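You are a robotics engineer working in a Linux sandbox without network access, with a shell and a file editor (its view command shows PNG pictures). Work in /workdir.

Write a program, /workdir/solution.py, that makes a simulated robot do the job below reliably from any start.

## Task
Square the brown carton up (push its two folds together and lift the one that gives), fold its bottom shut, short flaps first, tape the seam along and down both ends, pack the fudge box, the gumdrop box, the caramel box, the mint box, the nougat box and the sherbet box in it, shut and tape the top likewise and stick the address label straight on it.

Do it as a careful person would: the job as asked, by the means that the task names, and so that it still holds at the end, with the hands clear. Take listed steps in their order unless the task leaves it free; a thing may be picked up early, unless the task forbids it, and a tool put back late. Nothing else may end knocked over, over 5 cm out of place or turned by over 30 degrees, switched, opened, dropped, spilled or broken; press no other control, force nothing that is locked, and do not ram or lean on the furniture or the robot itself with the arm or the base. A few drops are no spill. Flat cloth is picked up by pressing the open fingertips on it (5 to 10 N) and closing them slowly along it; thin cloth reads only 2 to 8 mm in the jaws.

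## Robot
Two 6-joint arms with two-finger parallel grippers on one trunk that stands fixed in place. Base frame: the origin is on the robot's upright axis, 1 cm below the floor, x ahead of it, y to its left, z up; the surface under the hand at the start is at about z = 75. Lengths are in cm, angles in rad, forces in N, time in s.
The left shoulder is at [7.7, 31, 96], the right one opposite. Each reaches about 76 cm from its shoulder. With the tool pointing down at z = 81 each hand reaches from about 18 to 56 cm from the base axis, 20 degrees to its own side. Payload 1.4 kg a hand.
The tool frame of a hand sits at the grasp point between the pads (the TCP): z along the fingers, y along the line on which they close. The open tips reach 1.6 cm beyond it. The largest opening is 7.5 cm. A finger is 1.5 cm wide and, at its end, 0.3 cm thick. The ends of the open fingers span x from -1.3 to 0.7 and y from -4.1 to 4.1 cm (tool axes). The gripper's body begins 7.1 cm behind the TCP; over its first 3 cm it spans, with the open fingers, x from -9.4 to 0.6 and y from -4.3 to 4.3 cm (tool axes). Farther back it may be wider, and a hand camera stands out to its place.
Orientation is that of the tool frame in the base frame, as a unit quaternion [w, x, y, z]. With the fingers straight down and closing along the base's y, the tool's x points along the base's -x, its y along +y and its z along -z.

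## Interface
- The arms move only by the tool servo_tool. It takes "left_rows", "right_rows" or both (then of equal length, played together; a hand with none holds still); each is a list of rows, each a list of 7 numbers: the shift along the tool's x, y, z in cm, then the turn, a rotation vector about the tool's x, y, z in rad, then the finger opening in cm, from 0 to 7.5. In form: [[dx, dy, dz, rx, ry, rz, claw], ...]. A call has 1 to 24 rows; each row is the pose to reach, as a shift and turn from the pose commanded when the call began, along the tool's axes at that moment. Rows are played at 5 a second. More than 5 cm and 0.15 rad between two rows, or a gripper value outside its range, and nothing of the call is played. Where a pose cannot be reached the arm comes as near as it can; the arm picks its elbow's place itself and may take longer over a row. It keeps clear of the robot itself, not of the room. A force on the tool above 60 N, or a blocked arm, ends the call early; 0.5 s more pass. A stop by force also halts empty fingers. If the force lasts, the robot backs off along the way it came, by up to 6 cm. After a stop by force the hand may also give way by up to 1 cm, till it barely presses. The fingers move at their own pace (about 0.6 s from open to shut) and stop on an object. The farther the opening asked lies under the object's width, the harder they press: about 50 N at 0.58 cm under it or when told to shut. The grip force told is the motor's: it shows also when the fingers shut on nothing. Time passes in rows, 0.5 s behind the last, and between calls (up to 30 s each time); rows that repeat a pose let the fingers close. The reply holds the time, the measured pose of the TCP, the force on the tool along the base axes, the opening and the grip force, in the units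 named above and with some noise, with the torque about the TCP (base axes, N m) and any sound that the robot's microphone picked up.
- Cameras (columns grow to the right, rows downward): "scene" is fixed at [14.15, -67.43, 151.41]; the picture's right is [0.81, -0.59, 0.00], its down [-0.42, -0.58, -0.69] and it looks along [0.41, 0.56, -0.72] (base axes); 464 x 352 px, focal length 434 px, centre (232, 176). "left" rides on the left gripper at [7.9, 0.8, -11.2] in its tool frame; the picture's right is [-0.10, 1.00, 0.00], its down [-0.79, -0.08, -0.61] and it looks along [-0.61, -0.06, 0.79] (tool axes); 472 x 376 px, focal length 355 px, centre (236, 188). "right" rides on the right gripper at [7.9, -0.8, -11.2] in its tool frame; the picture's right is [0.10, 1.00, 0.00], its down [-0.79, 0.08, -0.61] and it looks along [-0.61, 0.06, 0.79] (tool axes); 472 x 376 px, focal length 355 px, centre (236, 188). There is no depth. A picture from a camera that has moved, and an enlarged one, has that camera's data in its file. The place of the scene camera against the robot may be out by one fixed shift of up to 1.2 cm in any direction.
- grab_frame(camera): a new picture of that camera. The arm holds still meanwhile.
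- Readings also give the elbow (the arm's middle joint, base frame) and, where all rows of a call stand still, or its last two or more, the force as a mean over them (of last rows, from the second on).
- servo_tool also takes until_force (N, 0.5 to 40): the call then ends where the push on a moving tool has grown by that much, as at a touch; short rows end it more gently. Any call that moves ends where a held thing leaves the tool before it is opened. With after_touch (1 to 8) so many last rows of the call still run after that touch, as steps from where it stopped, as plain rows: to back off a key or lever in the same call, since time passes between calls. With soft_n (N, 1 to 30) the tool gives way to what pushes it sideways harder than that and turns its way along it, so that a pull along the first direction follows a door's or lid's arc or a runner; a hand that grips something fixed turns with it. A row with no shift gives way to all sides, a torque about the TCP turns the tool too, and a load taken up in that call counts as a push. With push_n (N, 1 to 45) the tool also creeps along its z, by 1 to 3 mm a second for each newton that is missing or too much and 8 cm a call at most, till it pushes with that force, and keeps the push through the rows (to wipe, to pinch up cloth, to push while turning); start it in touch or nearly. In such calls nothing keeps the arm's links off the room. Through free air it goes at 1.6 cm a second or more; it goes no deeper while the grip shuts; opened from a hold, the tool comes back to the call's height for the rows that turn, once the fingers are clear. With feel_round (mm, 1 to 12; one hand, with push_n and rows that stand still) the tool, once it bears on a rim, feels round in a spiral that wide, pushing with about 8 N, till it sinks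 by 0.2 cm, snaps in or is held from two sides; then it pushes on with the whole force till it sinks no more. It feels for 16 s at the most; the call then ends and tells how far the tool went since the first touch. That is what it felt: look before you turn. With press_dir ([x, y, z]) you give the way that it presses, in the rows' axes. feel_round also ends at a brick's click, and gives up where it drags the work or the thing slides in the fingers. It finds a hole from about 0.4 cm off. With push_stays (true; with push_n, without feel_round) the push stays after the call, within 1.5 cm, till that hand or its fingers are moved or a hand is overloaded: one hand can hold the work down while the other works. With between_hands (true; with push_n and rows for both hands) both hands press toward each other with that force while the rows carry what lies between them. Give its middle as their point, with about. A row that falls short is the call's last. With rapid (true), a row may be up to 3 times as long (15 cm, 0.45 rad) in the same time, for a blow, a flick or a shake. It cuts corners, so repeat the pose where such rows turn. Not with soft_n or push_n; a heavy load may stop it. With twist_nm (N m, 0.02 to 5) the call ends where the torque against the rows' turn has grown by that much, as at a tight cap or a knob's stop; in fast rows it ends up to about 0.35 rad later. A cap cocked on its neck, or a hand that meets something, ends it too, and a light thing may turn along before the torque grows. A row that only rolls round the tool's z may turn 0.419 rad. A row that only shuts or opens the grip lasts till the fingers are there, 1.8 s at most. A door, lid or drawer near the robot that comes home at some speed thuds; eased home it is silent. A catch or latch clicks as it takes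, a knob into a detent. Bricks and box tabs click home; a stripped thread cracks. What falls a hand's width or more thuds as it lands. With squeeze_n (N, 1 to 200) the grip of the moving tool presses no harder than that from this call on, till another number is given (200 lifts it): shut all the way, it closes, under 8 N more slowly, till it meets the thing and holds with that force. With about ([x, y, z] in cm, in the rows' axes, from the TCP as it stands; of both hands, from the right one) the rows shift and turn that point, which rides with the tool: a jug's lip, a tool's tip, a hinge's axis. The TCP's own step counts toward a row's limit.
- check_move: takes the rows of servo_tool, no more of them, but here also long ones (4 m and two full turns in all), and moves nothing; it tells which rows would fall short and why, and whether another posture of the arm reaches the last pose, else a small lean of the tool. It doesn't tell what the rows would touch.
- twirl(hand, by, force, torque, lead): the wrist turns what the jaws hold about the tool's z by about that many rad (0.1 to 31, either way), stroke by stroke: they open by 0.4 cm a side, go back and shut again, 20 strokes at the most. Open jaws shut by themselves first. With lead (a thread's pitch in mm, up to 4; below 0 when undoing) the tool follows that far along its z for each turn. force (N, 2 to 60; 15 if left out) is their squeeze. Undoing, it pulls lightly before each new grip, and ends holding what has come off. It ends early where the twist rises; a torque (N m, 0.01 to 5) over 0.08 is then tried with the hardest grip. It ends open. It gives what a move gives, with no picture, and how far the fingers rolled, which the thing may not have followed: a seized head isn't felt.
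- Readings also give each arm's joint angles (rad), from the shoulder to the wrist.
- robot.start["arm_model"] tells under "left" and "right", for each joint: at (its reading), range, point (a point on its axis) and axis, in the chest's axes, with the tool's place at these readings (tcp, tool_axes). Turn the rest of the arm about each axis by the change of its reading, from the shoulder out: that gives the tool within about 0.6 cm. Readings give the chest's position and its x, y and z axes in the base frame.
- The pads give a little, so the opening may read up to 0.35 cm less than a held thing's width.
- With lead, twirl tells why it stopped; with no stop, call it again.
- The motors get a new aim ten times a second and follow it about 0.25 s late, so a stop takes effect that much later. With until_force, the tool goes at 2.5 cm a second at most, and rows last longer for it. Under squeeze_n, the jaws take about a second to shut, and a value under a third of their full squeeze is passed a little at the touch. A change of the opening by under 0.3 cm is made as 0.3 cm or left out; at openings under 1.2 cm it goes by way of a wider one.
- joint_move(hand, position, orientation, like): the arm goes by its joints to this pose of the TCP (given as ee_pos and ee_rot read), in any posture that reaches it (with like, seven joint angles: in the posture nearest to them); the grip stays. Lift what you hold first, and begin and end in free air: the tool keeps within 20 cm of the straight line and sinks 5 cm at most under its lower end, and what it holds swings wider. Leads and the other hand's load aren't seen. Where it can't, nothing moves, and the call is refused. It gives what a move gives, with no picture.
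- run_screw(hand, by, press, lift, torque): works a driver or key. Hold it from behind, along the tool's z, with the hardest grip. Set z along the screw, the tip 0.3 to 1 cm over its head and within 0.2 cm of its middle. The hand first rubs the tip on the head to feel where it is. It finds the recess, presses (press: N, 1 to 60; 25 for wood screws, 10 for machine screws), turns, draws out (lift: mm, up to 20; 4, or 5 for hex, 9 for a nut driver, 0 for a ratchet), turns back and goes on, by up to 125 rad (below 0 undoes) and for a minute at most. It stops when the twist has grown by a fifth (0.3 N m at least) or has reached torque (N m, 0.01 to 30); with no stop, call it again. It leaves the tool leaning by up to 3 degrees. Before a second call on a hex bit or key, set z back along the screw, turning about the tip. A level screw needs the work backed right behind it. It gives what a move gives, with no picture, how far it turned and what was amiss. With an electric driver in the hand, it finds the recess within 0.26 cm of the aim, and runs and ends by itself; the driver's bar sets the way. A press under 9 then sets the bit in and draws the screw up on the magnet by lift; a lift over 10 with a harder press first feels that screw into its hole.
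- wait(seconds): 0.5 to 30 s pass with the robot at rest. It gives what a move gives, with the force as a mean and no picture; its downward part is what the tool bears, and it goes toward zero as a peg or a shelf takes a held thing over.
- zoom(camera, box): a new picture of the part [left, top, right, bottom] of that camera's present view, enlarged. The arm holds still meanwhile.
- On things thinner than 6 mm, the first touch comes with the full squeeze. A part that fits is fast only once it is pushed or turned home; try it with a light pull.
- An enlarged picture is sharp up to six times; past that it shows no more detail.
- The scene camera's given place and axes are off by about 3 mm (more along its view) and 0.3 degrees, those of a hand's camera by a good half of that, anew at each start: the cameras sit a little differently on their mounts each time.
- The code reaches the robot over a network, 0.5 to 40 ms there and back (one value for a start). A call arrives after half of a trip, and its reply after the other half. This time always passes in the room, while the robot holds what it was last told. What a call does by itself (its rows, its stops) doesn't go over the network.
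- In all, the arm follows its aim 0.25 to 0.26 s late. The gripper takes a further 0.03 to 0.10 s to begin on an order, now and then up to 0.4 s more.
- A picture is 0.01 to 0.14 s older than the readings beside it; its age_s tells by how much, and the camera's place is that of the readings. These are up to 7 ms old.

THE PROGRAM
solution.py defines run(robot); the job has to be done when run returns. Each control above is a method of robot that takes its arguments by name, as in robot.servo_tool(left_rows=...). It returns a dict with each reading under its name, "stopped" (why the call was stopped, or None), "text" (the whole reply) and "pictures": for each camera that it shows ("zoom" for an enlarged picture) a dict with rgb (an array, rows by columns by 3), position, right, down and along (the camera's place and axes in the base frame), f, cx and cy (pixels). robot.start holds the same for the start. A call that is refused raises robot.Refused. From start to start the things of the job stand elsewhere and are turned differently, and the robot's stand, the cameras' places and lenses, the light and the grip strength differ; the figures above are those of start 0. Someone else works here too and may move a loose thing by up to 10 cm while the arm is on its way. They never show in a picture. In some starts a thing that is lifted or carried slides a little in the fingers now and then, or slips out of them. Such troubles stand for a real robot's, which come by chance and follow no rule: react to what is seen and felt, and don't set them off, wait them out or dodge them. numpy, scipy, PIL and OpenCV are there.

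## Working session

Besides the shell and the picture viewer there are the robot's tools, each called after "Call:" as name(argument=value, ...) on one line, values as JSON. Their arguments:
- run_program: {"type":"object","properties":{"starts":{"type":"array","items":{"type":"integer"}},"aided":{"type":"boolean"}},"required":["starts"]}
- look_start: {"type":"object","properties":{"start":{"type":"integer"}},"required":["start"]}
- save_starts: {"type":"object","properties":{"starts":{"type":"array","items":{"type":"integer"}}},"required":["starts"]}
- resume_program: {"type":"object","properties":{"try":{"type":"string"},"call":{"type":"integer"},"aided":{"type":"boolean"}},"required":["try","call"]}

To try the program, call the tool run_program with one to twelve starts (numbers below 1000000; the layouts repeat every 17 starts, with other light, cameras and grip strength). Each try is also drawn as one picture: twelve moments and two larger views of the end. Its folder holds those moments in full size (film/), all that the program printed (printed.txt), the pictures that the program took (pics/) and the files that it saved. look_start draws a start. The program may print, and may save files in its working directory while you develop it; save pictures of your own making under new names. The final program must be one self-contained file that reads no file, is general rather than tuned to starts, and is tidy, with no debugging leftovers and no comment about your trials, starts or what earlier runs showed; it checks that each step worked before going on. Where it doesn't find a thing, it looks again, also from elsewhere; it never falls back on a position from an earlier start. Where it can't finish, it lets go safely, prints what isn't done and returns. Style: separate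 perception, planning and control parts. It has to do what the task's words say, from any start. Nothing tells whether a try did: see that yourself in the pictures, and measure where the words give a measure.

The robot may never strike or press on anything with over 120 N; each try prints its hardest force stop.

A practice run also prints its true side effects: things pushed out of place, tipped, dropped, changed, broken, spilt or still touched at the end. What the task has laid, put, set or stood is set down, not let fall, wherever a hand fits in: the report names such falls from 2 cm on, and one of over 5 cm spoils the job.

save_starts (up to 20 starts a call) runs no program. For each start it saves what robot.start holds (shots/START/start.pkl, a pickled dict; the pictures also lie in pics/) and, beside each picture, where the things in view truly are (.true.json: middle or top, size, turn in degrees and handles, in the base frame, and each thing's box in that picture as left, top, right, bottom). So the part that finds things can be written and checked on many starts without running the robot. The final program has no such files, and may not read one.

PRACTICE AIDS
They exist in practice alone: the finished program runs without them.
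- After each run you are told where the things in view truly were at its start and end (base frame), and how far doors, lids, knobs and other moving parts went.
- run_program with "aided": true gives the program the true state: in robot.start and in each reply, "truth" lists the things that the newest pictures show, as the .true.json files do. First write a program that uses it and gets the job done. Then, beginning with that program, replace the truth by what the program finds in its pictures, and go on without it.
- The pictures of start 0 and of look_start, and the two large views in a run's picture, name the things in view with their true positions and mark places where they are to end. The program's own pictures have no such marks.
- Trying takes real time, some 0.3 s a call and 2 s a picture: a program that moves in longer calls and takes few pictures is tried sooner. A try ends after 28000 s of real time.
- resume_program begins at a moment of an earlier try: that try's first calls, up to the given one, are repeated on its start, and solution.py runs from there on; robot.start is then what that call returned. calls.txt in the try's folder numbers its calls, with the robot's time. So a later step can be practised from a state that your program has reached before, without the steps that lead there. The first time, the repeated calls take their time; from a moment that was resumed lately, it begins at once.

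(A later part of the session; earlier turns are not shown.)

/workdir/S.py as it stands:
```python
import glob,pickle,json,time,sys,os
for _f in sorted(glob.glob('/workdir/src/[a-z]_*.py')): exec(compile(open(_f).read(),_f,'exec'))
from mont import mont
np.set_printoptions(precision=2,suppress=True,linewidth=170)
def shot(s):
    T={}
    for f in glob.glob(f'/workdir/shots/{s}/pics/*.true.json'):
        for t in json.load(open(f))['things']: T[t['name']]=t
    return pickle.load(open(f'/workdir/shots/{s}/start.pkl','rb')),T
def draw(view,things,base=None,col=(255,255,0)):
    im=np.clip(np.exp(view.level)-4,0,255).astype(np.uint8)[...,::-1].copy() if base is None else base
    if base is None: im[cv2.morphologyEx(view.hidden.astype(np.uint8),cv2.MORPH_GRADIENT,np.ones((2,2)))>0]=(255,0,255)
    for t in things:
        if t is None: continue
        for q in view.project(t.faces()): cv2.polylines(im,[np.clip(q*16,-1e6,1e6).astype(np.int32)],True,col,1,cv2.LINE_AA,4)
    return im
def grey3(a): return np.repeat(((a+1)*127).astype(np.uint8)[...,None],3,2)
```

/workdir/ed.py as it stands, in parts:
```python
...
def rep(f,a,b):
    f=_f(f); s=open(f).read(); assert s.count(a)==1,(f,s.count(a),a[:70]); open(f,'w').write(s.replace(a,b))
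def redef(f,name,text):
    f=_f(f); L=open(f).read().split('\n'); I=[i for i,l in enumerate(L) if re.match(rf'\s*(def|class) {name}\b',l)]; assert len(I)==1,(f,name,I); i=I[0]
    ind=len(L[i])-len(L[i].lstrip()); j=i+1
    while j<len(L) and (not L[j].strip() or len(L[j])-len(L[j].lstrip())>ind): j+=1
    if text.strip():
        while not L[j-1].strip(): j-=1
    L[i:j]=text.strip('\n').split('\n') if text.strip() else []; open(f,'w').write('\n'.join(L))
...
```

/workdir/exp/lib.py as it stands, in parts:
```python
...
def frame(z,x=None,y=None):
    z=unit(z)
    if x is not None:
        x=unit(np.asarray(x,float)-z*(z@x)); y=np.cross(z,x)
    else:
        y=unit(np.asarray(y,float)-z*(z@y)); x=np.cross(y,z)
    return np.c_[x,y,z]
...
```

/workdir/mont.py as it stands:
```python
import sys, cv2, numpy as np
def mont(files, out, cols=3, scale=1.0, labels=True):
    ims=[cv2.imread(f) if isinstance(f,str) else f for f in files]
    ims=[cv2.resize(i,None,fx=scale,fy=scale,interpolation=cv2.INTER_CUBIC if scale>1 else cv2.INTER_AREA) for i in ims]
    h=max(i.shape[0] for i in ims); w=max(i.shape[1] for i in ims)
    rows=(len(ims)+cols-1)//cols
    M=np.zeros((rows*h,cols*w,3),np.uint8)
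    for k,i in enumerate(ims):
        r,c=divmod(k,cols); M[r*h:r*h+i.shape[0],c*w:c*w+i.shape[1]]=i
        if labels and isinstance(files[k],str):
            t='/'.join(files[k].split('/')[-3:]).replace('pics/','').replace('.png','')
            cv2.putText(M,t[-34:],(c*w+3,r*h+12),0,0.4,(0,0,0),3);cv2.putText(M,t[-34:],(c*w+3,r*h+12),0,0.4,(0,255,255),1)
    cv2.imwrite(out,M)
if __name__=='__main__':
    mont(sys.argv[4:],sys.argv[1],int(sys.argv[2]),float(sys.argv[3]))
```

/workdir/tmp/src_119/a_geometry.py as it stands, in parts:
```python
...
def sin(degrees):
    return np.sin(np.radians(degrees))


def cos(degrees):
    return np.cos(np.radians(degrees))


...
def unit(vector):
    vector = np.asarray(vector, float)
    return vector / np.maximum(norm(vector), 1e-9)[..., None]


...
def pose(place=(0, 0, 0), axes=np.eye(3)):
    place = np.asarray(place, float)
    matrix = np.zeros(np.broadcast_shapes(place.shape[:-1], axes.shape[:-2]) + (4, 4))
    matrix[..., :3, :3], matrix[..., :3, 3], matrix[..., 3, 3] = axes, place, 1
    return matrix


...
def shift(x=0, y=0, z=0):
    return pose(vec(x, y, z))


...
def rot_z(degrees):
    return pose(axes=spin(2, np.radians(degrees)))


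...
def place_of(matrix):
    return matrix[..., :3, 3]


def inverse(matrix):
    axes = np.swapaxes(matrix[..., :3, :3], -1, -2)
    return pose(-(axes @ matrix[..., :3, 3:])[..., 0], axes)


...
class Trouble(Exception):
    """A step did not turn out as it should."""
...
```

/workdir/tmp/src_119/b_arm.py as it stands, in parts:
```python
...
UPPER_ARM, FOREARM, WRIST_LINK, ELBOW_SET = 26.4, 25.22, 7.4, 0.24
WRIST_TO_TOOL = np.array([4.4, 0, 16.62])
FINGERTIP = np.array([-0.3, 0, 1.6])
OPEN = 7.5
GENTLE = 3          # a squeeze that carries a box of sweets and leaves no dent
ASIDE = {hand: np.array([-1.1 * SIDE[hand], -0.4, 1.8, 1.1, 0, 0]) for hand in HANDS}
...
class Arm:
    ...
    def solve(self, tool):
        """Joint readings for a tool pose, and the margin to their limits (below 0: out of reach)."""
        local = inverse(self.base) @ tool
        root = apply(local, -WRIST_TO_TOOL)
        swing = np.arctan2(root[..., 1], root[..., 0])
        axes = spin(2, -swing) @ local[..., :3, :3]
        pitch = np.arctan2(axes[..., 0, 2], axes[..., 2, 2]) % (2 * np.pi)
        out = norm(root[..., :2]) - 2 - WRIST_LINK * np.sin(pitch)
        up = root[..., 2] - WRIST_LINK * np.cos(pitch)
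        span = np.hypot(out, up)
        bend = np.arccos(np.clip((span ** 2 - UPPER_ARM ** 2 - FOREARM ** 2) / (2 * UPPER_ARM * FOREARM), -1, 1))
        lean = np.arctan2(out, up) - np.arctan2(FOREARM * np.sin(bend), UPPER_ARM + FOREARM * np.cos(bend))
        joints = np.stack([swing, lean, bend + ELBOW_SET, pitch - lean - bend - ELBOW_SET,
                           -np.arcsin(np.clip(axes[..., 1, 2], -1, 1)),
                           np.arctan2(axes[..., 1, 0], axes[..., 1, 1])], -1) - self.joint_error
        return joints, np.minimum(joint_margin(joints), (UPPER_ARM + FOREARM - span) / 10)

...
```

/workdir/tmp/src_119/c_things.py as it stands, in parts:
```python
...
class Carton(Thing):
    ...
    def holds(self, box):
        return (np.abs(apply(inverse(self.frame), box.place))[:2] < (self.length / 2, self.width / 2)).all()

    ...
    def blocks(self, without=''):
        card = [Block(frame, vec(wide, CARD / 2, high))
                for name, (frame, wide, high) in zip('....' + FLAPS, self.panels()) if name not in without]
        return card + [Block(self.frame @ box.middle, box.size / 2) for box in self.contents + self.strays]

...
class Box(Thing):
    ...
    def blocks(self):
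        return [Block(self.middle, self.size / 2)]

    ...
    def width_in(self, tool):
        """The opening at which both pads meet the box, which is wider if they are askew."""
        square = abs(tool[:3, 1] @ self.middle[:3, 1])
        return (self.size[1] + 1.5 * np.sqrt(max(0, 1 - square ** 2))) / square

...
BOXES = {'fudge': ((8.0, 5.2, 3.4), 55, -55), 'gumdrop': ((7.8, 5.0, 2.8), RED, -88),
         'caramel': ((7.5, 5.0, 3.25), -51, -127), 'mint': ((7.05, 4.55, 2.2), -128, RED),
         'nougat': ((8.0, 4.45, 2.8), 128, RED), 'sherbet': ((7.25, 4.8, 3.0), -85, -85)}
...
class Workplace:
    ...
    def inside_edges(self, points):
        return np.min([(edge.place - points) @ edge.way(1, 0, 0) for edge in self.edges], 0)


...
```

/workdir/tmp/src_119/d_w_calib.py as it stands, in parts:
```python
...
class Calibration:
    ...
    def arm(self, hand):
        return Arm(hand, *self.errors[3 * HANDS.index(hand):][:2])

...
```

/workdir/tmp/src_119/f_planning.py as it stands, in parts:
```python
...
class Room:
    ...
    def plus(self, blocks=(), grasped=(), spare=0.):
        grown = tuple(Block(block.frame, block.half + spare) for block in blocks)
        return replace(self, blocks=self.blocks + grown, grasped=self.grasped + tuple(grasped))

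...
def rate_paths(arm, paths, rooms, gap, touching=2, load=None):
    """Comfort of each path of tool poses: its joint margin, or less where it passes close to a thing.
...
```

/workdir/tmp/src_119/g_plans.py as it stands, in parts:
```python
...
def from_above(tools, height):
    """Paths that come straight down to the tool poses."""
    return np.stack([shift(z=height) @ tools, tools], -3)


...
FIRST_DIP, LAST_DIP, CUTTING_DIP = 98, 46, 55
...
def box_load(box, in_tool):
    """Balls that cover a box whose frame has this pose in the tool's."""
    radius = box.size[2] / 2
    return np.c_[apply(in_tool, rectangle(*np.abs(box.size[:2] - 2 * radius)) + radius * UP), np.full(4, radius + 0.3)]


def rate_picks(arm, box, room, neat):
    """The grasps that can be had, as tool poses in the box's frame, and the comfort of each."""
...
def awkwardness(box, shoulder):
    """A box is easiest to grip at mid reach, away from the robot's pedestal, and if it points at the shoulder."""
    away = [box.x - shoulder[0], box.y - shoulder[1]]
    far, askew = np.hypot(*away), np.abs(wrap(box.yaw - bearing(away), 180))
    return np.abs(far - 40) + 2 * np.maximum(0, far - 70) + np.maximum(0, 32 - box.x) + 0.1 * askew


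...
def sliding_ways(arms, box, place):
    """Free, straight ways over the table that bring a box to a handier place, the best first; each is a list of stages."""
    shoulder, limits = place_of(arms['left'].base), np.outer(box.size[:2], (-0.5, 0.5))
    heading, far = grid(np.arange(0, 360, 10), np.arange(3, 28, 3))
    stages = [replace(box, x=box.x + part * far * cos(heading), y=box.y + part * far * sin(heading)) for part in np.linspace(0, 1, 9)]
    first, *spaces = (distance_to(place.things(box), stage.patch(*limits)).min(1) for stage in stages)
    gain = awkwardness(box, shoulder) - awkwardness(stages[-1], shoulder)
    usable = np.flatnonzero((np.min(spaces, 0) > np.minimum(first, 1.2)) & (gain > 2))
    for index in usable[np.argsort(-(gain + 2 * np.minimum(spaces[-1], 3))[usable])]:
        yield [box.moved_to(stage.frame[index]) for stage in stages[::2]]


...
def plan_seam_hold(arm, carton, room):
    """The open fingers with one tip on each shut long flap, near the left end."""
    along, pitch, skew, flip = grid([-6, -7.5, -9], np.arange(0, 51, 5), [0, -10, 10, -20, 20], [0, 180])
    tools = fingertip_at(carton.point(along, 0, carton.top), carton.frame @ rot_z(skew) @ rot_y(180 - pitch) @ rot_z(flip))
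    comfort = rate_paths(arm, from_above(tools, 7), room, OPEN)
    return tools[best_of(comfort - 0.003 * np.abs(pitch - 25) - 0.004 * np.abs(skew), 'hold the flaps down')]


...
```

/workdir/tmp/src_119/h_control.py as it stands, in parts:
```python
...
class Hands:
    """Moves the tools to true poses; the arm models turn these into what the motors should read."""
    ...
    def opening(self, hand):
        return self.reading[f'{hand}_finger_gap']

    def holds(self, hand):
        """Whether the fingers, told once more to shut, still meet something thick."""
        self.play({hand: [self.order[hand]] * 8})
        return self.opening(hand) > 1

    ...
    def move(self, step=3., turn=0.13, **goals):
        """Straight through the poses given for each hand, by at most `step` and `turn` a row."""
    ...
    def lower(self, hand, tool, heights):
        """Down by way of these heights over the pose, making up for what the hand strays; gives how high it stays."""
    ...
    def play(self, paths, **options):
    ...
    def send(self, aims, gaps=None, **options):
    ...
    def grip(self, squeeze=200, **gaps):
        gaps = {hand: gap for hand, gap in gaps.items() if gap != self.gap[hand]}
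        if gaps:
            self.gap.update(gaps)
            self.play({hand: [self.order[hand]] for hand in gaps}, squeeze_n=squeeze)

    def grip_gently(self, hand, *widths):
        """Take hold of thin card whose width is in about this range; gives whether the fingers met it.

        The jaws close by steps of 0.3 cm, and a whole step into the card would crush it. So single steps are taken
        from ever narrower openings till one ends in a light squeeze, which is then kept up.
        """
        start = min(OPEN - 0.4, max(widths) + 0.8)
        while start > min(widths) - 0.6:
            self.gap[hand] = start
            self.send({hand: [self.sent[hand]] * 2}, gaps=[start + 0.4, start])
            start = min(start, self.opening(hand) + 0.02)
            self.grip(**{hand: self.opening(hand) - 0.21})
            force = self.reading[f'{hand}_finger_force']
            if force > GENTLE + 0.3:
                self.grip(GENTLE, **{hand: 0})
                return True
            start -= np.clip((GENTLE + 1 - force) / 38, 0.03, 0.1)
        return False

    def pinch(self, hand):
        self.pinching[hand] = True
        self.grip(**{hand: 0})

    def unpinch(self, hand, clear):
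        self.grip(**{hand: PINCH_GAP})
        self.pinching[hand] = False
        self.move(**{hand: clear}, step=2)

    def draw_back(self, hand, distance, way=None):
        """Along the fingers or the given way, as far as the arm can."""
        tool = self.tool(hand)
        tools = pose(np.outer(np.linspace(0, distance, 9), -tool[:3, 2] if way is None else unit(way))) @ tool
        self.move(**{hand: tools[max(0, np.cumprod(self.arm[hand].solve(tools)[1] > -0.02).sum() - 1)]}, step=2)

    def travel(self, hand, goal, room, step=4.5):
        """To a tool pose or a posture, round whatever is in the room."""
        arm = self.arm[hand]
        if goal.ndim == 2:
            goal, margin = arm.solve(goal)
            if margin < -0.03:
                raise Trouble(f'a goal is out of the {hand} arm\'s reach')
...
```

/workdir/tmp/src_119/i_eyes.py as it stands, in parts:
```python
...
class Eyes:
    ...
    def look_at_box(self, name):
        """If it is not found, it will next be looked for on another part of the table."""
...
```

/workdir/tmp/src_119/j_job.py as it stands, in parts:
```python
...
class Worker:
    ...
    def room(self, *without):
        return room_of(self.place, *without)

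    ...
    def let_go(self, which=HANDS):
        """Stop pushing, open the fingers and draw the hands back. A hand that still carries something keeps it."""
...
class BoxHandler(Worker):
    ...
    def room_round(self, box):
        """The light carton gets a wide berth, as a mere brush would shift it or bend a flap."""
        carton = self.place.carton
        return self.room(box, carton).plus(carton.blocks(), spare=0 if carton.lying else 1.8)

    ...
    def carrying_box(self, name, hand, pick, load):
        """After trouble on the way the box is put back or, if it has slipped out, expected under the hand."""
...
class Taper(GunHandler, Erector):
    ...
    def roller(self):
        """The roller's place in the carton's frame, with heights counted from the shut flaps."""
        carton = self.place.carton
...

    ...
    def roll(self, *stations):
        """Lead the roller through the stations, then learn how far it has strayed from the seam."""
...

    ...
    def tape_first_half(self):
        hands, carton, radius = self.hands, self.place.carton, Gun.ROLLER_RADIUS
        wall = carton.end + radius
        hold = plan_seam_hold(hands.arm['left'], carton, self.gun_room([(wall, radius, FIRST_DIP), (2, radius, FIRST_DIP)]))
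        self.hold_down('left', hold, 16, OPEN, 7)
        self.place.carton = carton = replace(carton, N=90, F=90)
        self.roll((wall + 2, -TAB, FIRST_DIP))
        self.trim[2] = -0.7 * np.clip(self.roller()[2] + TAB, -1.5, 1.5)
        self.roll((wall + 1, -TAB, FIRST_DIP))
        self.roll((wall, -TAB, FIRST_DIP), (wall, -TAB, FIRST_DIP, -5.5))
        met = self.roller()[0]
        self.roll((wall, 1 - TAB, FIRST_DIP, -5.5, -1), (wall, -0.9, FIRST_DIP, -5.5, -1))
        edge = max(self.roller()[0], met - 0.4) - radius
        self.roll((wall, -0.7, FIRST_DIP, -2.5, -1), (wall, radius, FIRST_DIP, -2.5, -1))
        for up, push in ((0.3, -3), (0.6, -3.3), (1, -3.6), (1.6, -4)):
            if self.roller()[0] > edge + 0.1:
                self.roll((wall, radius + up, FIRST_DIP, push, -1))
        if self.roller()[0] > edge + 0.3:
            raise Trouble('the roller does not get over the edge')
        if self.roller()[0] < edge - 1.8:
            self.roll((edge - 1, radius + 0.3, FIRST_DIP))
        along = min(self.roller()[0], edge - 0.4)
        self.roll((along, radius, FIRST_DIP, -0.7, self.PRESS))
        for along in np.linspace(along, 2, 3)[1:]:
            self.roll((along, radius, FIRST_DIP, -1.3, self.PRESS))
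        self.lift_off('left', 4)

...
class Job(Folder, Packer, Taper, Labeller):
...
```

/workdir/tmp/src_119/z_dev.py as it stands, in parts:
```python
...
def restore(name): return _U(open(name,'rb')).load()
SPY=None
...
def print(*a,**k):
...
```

```bash
cd /workdir && export PYTHONPATH=$PYTHONPATH:.:tmp OMP_NUM_THREADS=1 OPENBLAS_NUM_THREADS=1 && python tmp/gs.py | head -18 | cut -c1-200; cat ed.py; cat > tmp/e1.py <<'E'
from ed import *
# holder nearer the middle, elbow never quite straight, drag within the table, roller slipping off the edge
rep('g_',"comfort - 0.003 * np.abs(pitch - 25) - 0.004 * np.abs(skew), 'hold the flaps down')","comfort + 0.05 * along - 0.003 * np.abs(pitch - 25) - 0.004 * np.abs(skew), 'hold the flaps down')")
rep('g_','one tip on each shut long flap, near the left end."""','one tip on each shut long flap; the farther from the left end, the less the carton can tip."""')
rep('b_',"(2 * UPPER_ARM * FOREARM), -1, 1))","(2 * UPPER_ARM * FOREARM), -1, cos(LEAST_BEND)))")
rep('b_',"WRIST_TO_TOOL = np","LEAST_BEND = 12                                                 # a straighter elbow might flip over\nWRIST_TO_TOOL = np")
rep('g_',"""    gain = awkwardness(box, shoulder) - awkwardness(stages[-1], shoulder)
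    usable = np.flatnonzero((np.min(spaces, 0) > np.minimum(first, 1.2)) & (gain > 2))""","""    gain = awkwardness(box, shoulder) - awkwardness(stages[-1], shoulder) - 0.1 * far
    usable = np.flatnonzero((np.min(spaces, 0) > np.minimum(first, 1.2)) & (gain > 1.7) & (place.inside_edges(stages[-1].place) > 5))""")
rep('j_',"""        self.roll((along, radius, FIRST_DIP, -0.7, self.PRESS))
""","""        self.roll((along, radius, FIRST_DIP, -0.7, self.PRESS))
        if self.roller()[2] < -2:
            raise Trouble('the roller has slipped off the edge')
""")
E
python tmp/e1.py; cat > tmp/q4.py <<'E'
from S import *
import glob
for f in sorted(glob.glob('runs/11[89]*/mark0.pkl')):
    J=restore(f)[0]; print(f[5:17],int(f[14:17])%17,[(e.place[:2].round(0).tolist(),round(float(e.yaw))) for e in J.place.edges], J.place.inside_edges(np.array([28.5,54.6,75])).round(1))
E
python tmp/q4.py
```

```text
969 (array([ 49,  20, 103, 219, 252, 197, 101,   8,   5,   0,  15]), array([ 0. ,  2. ,  3. ,  3.5,  4. ,  4.5,  5. ,  6. ,  7. ,  9. , 12. ,
       60. ]))
fudge 171 Counter({'ok': 151, 'slip+1': 12, 'slip+2': 8})
gumdrop 141 Counter({'ok': 130, 'slip+1': 5, 'slip+2': 5, 'dev': 1})
caramel 152 Counter({'ok': 141, 'slip+1': 8, 'slip+2': 2, 'dev': 1})
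mint 155 Counter({'ok': 150, 'slip+1': 3, 'slip+2': 2})
nougat 203 Counter({'ok': 175, 'slip+1': 22, 'slip+2': 6})
sherbet 147 Counter({'ok': 134, 'slip+1': 10, 'slip+2': 2, 'slip+4': 1})
0 3.5 172 Counter({'ok': 148, 'slip+1': 19, 'slip+2': 4, 'dev': 1})
3.5 4 219 Counter({'ok': 194, 'slip+1': 20, 'slip+2': 5})
4 4.5 252 Counter({'ok': 227, 'slip+1': 14, 'slip+2': 11})
4.5 5.2 251 Counter({'ok': 239, 'slip+1': 5, 'slip+2': 5, 'slip+4': 1, 'dev': 1})
5.2 60 75 Counter({'ok': 73, 'slip+1': 2})
skew -9 -0.15 114 Counter({'ok': 105, 'slip+1': 7, 'slip+2': 2}) hi 14
skew -0.15 -0.05 275 Counter({'ok': 259, 'slip+1': 10, 'slip+2': 6}) hi 6
skew -0.05 0.03 435 Counter({'ok': 411, 'slip+1': 13, 'slip+2': 9, 'dev': 2}) hi 9
skew 0.03 0.1 77 Counter({'ok': 64, 'slip+1': 9, 'slip+2': 4}) hi 5
skew 0.1 9 65 Counter({'ok': 41, 'slip+1': 19, 'slip+2': 4, 'slip+4': 1}) hi 6
"""rep(file, old, new) / redef(file, name, text): edit helpers"""
import re,glob
def _f(f): return glob.glob(f'/workdir/src/{f}*.py')[0] if '/' not in f else f
def rep(f,a,b):
    f=_f(f); s=open(f).read(); assert s.count(a)==1,(f,s.count(a),a[:70]); open(f,'w').write(s.replace(a,b))
def redef(f,name,text):
    f=_f(f); L=open(f).read().split('\n'); I=[i for i,l in enumerate(L) if re.match(rf'\s*(def|class) {name}\b',l)]; assert len(I)==1,(f,name,I); i=I[0]
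    ind=len(L[i])-len(L[i].lstrip()); j=i+1
    while j<len(L) and (not L[j].strip() or len(L[j])-len(L[j].lstrip())>ind): j+=1
    if text.strip():
        while not L[j-1].strip(): j-=1
    L[i:j]=text.strip('\n').split('\n') if text.strip() else []; open(f,'w').write('\n'.join(L))
def add(f,text,method=False):
    f=_f(f); s=open(f).read().rstrip('\n'); open(f,'w').write(s+('\n\n' if method else '\n\n\n')+text.strip('\n')+'\n\n\n')
118_start142 6 [([52.0, 57.0], 90), ([52.0, -76.0], -92), ([20.0, -12.0], 178)] 1.9
118_start171 1 [([56.0, 52.0], 84), ([56.0, -78.0], -94), ([28.0, -13.0], 176)] -4.2
118_start173 3 [([60.0, 67.0], 94), ([60.0, -64.0], -86), ([24.0, 10.0], -176)] 7.7
118_start174 4 [([50.0, 46.0], 88), ([50.0, -84.0], -92), ([22.0, -18.0], 178)] -7.6
118_start175 5 [([49.0, 56.0], 88), ([49.0, -74.0], -92), ([21.0, -11.0], 178)] 2.2
118_start179 9 [([57.0, 50.0], 94), ([57.0, -81.0], -86), ([30.0, -16.0], -176)] -6.9
118_start182 12 [([44.0, 42.0], 84), ([44.0, -90.0], -96), ([17.0, -23.0], 176)] -10.7
118_start183 13 [([50.0, 52.0], 84), ([50.0, -79.0], -96), ([23.0, -13.0], 176)] -0.3
118_start184 14 [([60.0, 54.0], 94), ([60.0, -75.0], -88), ([32.0, -11.0], -178)] -2.4
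118_start185 15 [([44.0, 58.0], 90), ([44.0, -73.0], -92), ([21.0, -5.0], 178)] 2.9
118_start186 16 [([52.0, 48.0], 84), ([52.0, -83.0], -96), ([26.0, -9.0], 174)] -4.0
118_start187 0 [([56.0, 54.0], 84), ([56.0, -78.0], -94), ([29.0, -21.0], 176)] -5.7
119_start142 6 [([53.0, 57.0], 90), ([53.0, -76.0], -92), ([20.0, -12.0], 178)] 2.1
119_start171 1 [([56.0, 52.0], 86), ([56.0, -78.0], -94), ([28.0, -13.0], 176)] -4.2
119_start173 3 [([60.0, 67.0], 94), ([60.0, -63.0], -86), ([24.0, 10.0], -176)] 7.6
119_start188 1 [([56.0, 52.0], 84), ([56.0, -79.0], -94), ([28.0, -12.0], 176)] -4.6
119_start189 2 [([43.0, 54.0], 96), ([43.0, -77.0], -84), ([18.0, -14.0], 180)] -2.0
119_start190 3 [([60.0, 67.0], 92), ([60.0, -64.0], -90), ([24.0, 10.0], -176)] 7.5
119_start191 4 [([49.0, 47.0], 88), ([49.0, -84.0], -94), ([22.0, -18.0], 178)] -7.3
119_start192 5 [([49.0, 57.0], 88), ([49.0, -73.0], -92), ([21.0, -10.0], 178)] 3.0
119_start193 6 [([52.0, 55.0], 90), ([52.0, -76.0], -92), ([20.0, -13.0], 178)] 0.0
119_start194 7 [([39.0, 45.0], 90), ([39.0, -85.0], -90), ([16.0, -24.0], 178)] -9.6
119_start195 8 [([46.0, 41.0], 82), ([46.0, -90.0], -96), ([18.0, -26.0], 180)] -10.8
119_start196 9 [([56.0, 49.0], 94), ([56.0, -81.0], -86), ([29.0, -16.0], -176)] -7.7
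```

```bash
cd /workdir && export PYTHONPATH=$PYTHONPATH:.:tmp OMP_NUM_THREADS=1 OPENBLAS_NUM_THREADS=1 && cat > tmp/e2.py <<'E'
from ed import *
redef('h_','grip_gently','''
    def grip_gently(self, hand, *widths):
        """Take hold of thin card whose width is in about this range; gives whether the fingers met it."""
        start = min(OPEN - 0.4, max(widths) + 0.8)
        for last in (False, False, False, True):
            start = self.close_on_card(hand, start, min(widths) - 0.6)
            if not start:
                return False
            if last or self.keeps_hold(hand):
                self.grip(GENTLE, **{hand: 0})
                return True

    def close_on_card(self, hand, start, least):
        """The jaws close by steps of 0.3 cm, and a whole step into the card would crush it.

        So single steps are taken from ever narrower openings, till one ends in a light squeeze. Gives where that began.
        """
        for _ in range(40):
            self.gap[hand] = start
            self.send({hand: [self.sent[hand]] * 2}, gaps=[start + 0.4, start])
            before = self.opening(hand)
            self.grip(**{hand: before - 0.205})
            if self.squeeze(hand) > FIRM:
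                return start
            if before - self.opening(hand) > 0.06:
                start = min(start, before + 0.02) - np.clip((FIRM + 0.7 - self.squeeze(hand)) / 42, 0.02, 0.11)
            if start < least:
                break
        return None

    def keeps_hold(self, hand):
        """Lift a little. A thing that was gripped askew settles between the pads, and is then put down to be gripped anew."""
        order = self.order[hand]
        with contextlib.suppress(Trouble):
            self.play({hand: list(shift(z=[0.6, 1.2, 1.8, 1.8]) @ order)})
            if self.squeeze(hand) > FIRM - 1:
                return True
        self.play({hand: [order] * 2})
        return False
''')
rep('h_',"    def holds(self, hand):","    def squeeze(self, hand):\n        return self.reading[f'{hand}_finger_force']\n\n    def holds(self, hand):")
rep('b_',"GENTLE = 3          # a squeeze that carries a box of sweets and leaves no dent","GENTLE, FIRM = 3, 5     # squeezes: the least that carries a box of sweets, and one that does so safely with no dent")
E
python tmp/e2.py; cat > tmp/x2.py <<'E'


def _steps(s):
    def trial():
        rng=np.random.default_rng(5); h=s.hands; send=Hands.send; seq=[]
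        def spy(self,aims,gaps=None,**o):
            try: return send(self,aims,gaps,**o)
            finally: k=next(iter(aims)); seq.append((self.gap[k],self.opening(k),self.squeeze(k)))
        Hands.send=spy; done=0
        for name in list(BOXES)*8:
            if done>=12 or SPY.n>520: break
            box=s.place.boxes[name]
            if not len(rate_picks(h.arm['left'],box,s.room_round(box),False)[0]): continue
            try:
                box=s.eyes.look_at_box(name); room=s.room_round(box)
                g,c=rate_picks(h.arm['left'],box,room,False)
                if not len(g): continue
                pick=box.frame@g[np.argmax(c+0.15*rng.random(len(c)))]; sk=rng.choice([0,0,-10,10,-17,17])
                if abs(box.width_in(pick)-box.size[1])>0.1 or box.size[1]+abs(sin(sk))+1.2>OPEN*cos(sk): sk=0
                p2=pose(place_of(pick))@rot_z(sk)@pose(-place_of(pick))@pick
                if np.isfinite(rate_paths(h.arm['left'],from_above(p2[None],5),room.plus(grasped=box.blocks()),OPEN,0))[0]: pick=p2
                else: sk=0
                del seq[:]; done+=1; out='ok'
                try:
                    with s.carrying_box(name,'left',pick,box_load(box,inverse(pick)@box.frame)):
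                        n=len(seq); w=0.6*unit((place_of(h.arm['left'].base)-place_of(pick))*[1,1,0])
                        h.move(left=[pose(8*w+[0,0,9])@pick,shift(z=6)@pick,pose(8*w+[0,0,9])@pick,shift(z=5)@pick],step=3)
                        h.lower('left',pick,[3.5,0])
                    h.grip(left=OPEN); h.move(left=shift(z=5)@pick)
                except Trouble as t: out=str(t)[-70:]; s.let_go()
                q=[x for x in seq if x[0]<7.4]; i=next((i for i,x in enumerate(q) if x[2]>0.9),0)
                print('GRIP',SPY.n,name,sk,'%.2f'%box.size[1],out,' '.join(f'{a:.2f}>{b:.2f}/{f:.1f}' for a,b,f in q[max(0,i-1):]))
            except Trouble as t: print('  skip',t); s.let_go()
    return [('look',s.survey),('trial',trial)]
Job.steps=_steps
def summary(): pass
E
./build tmp/x2.py
```

```text
(no output)
```

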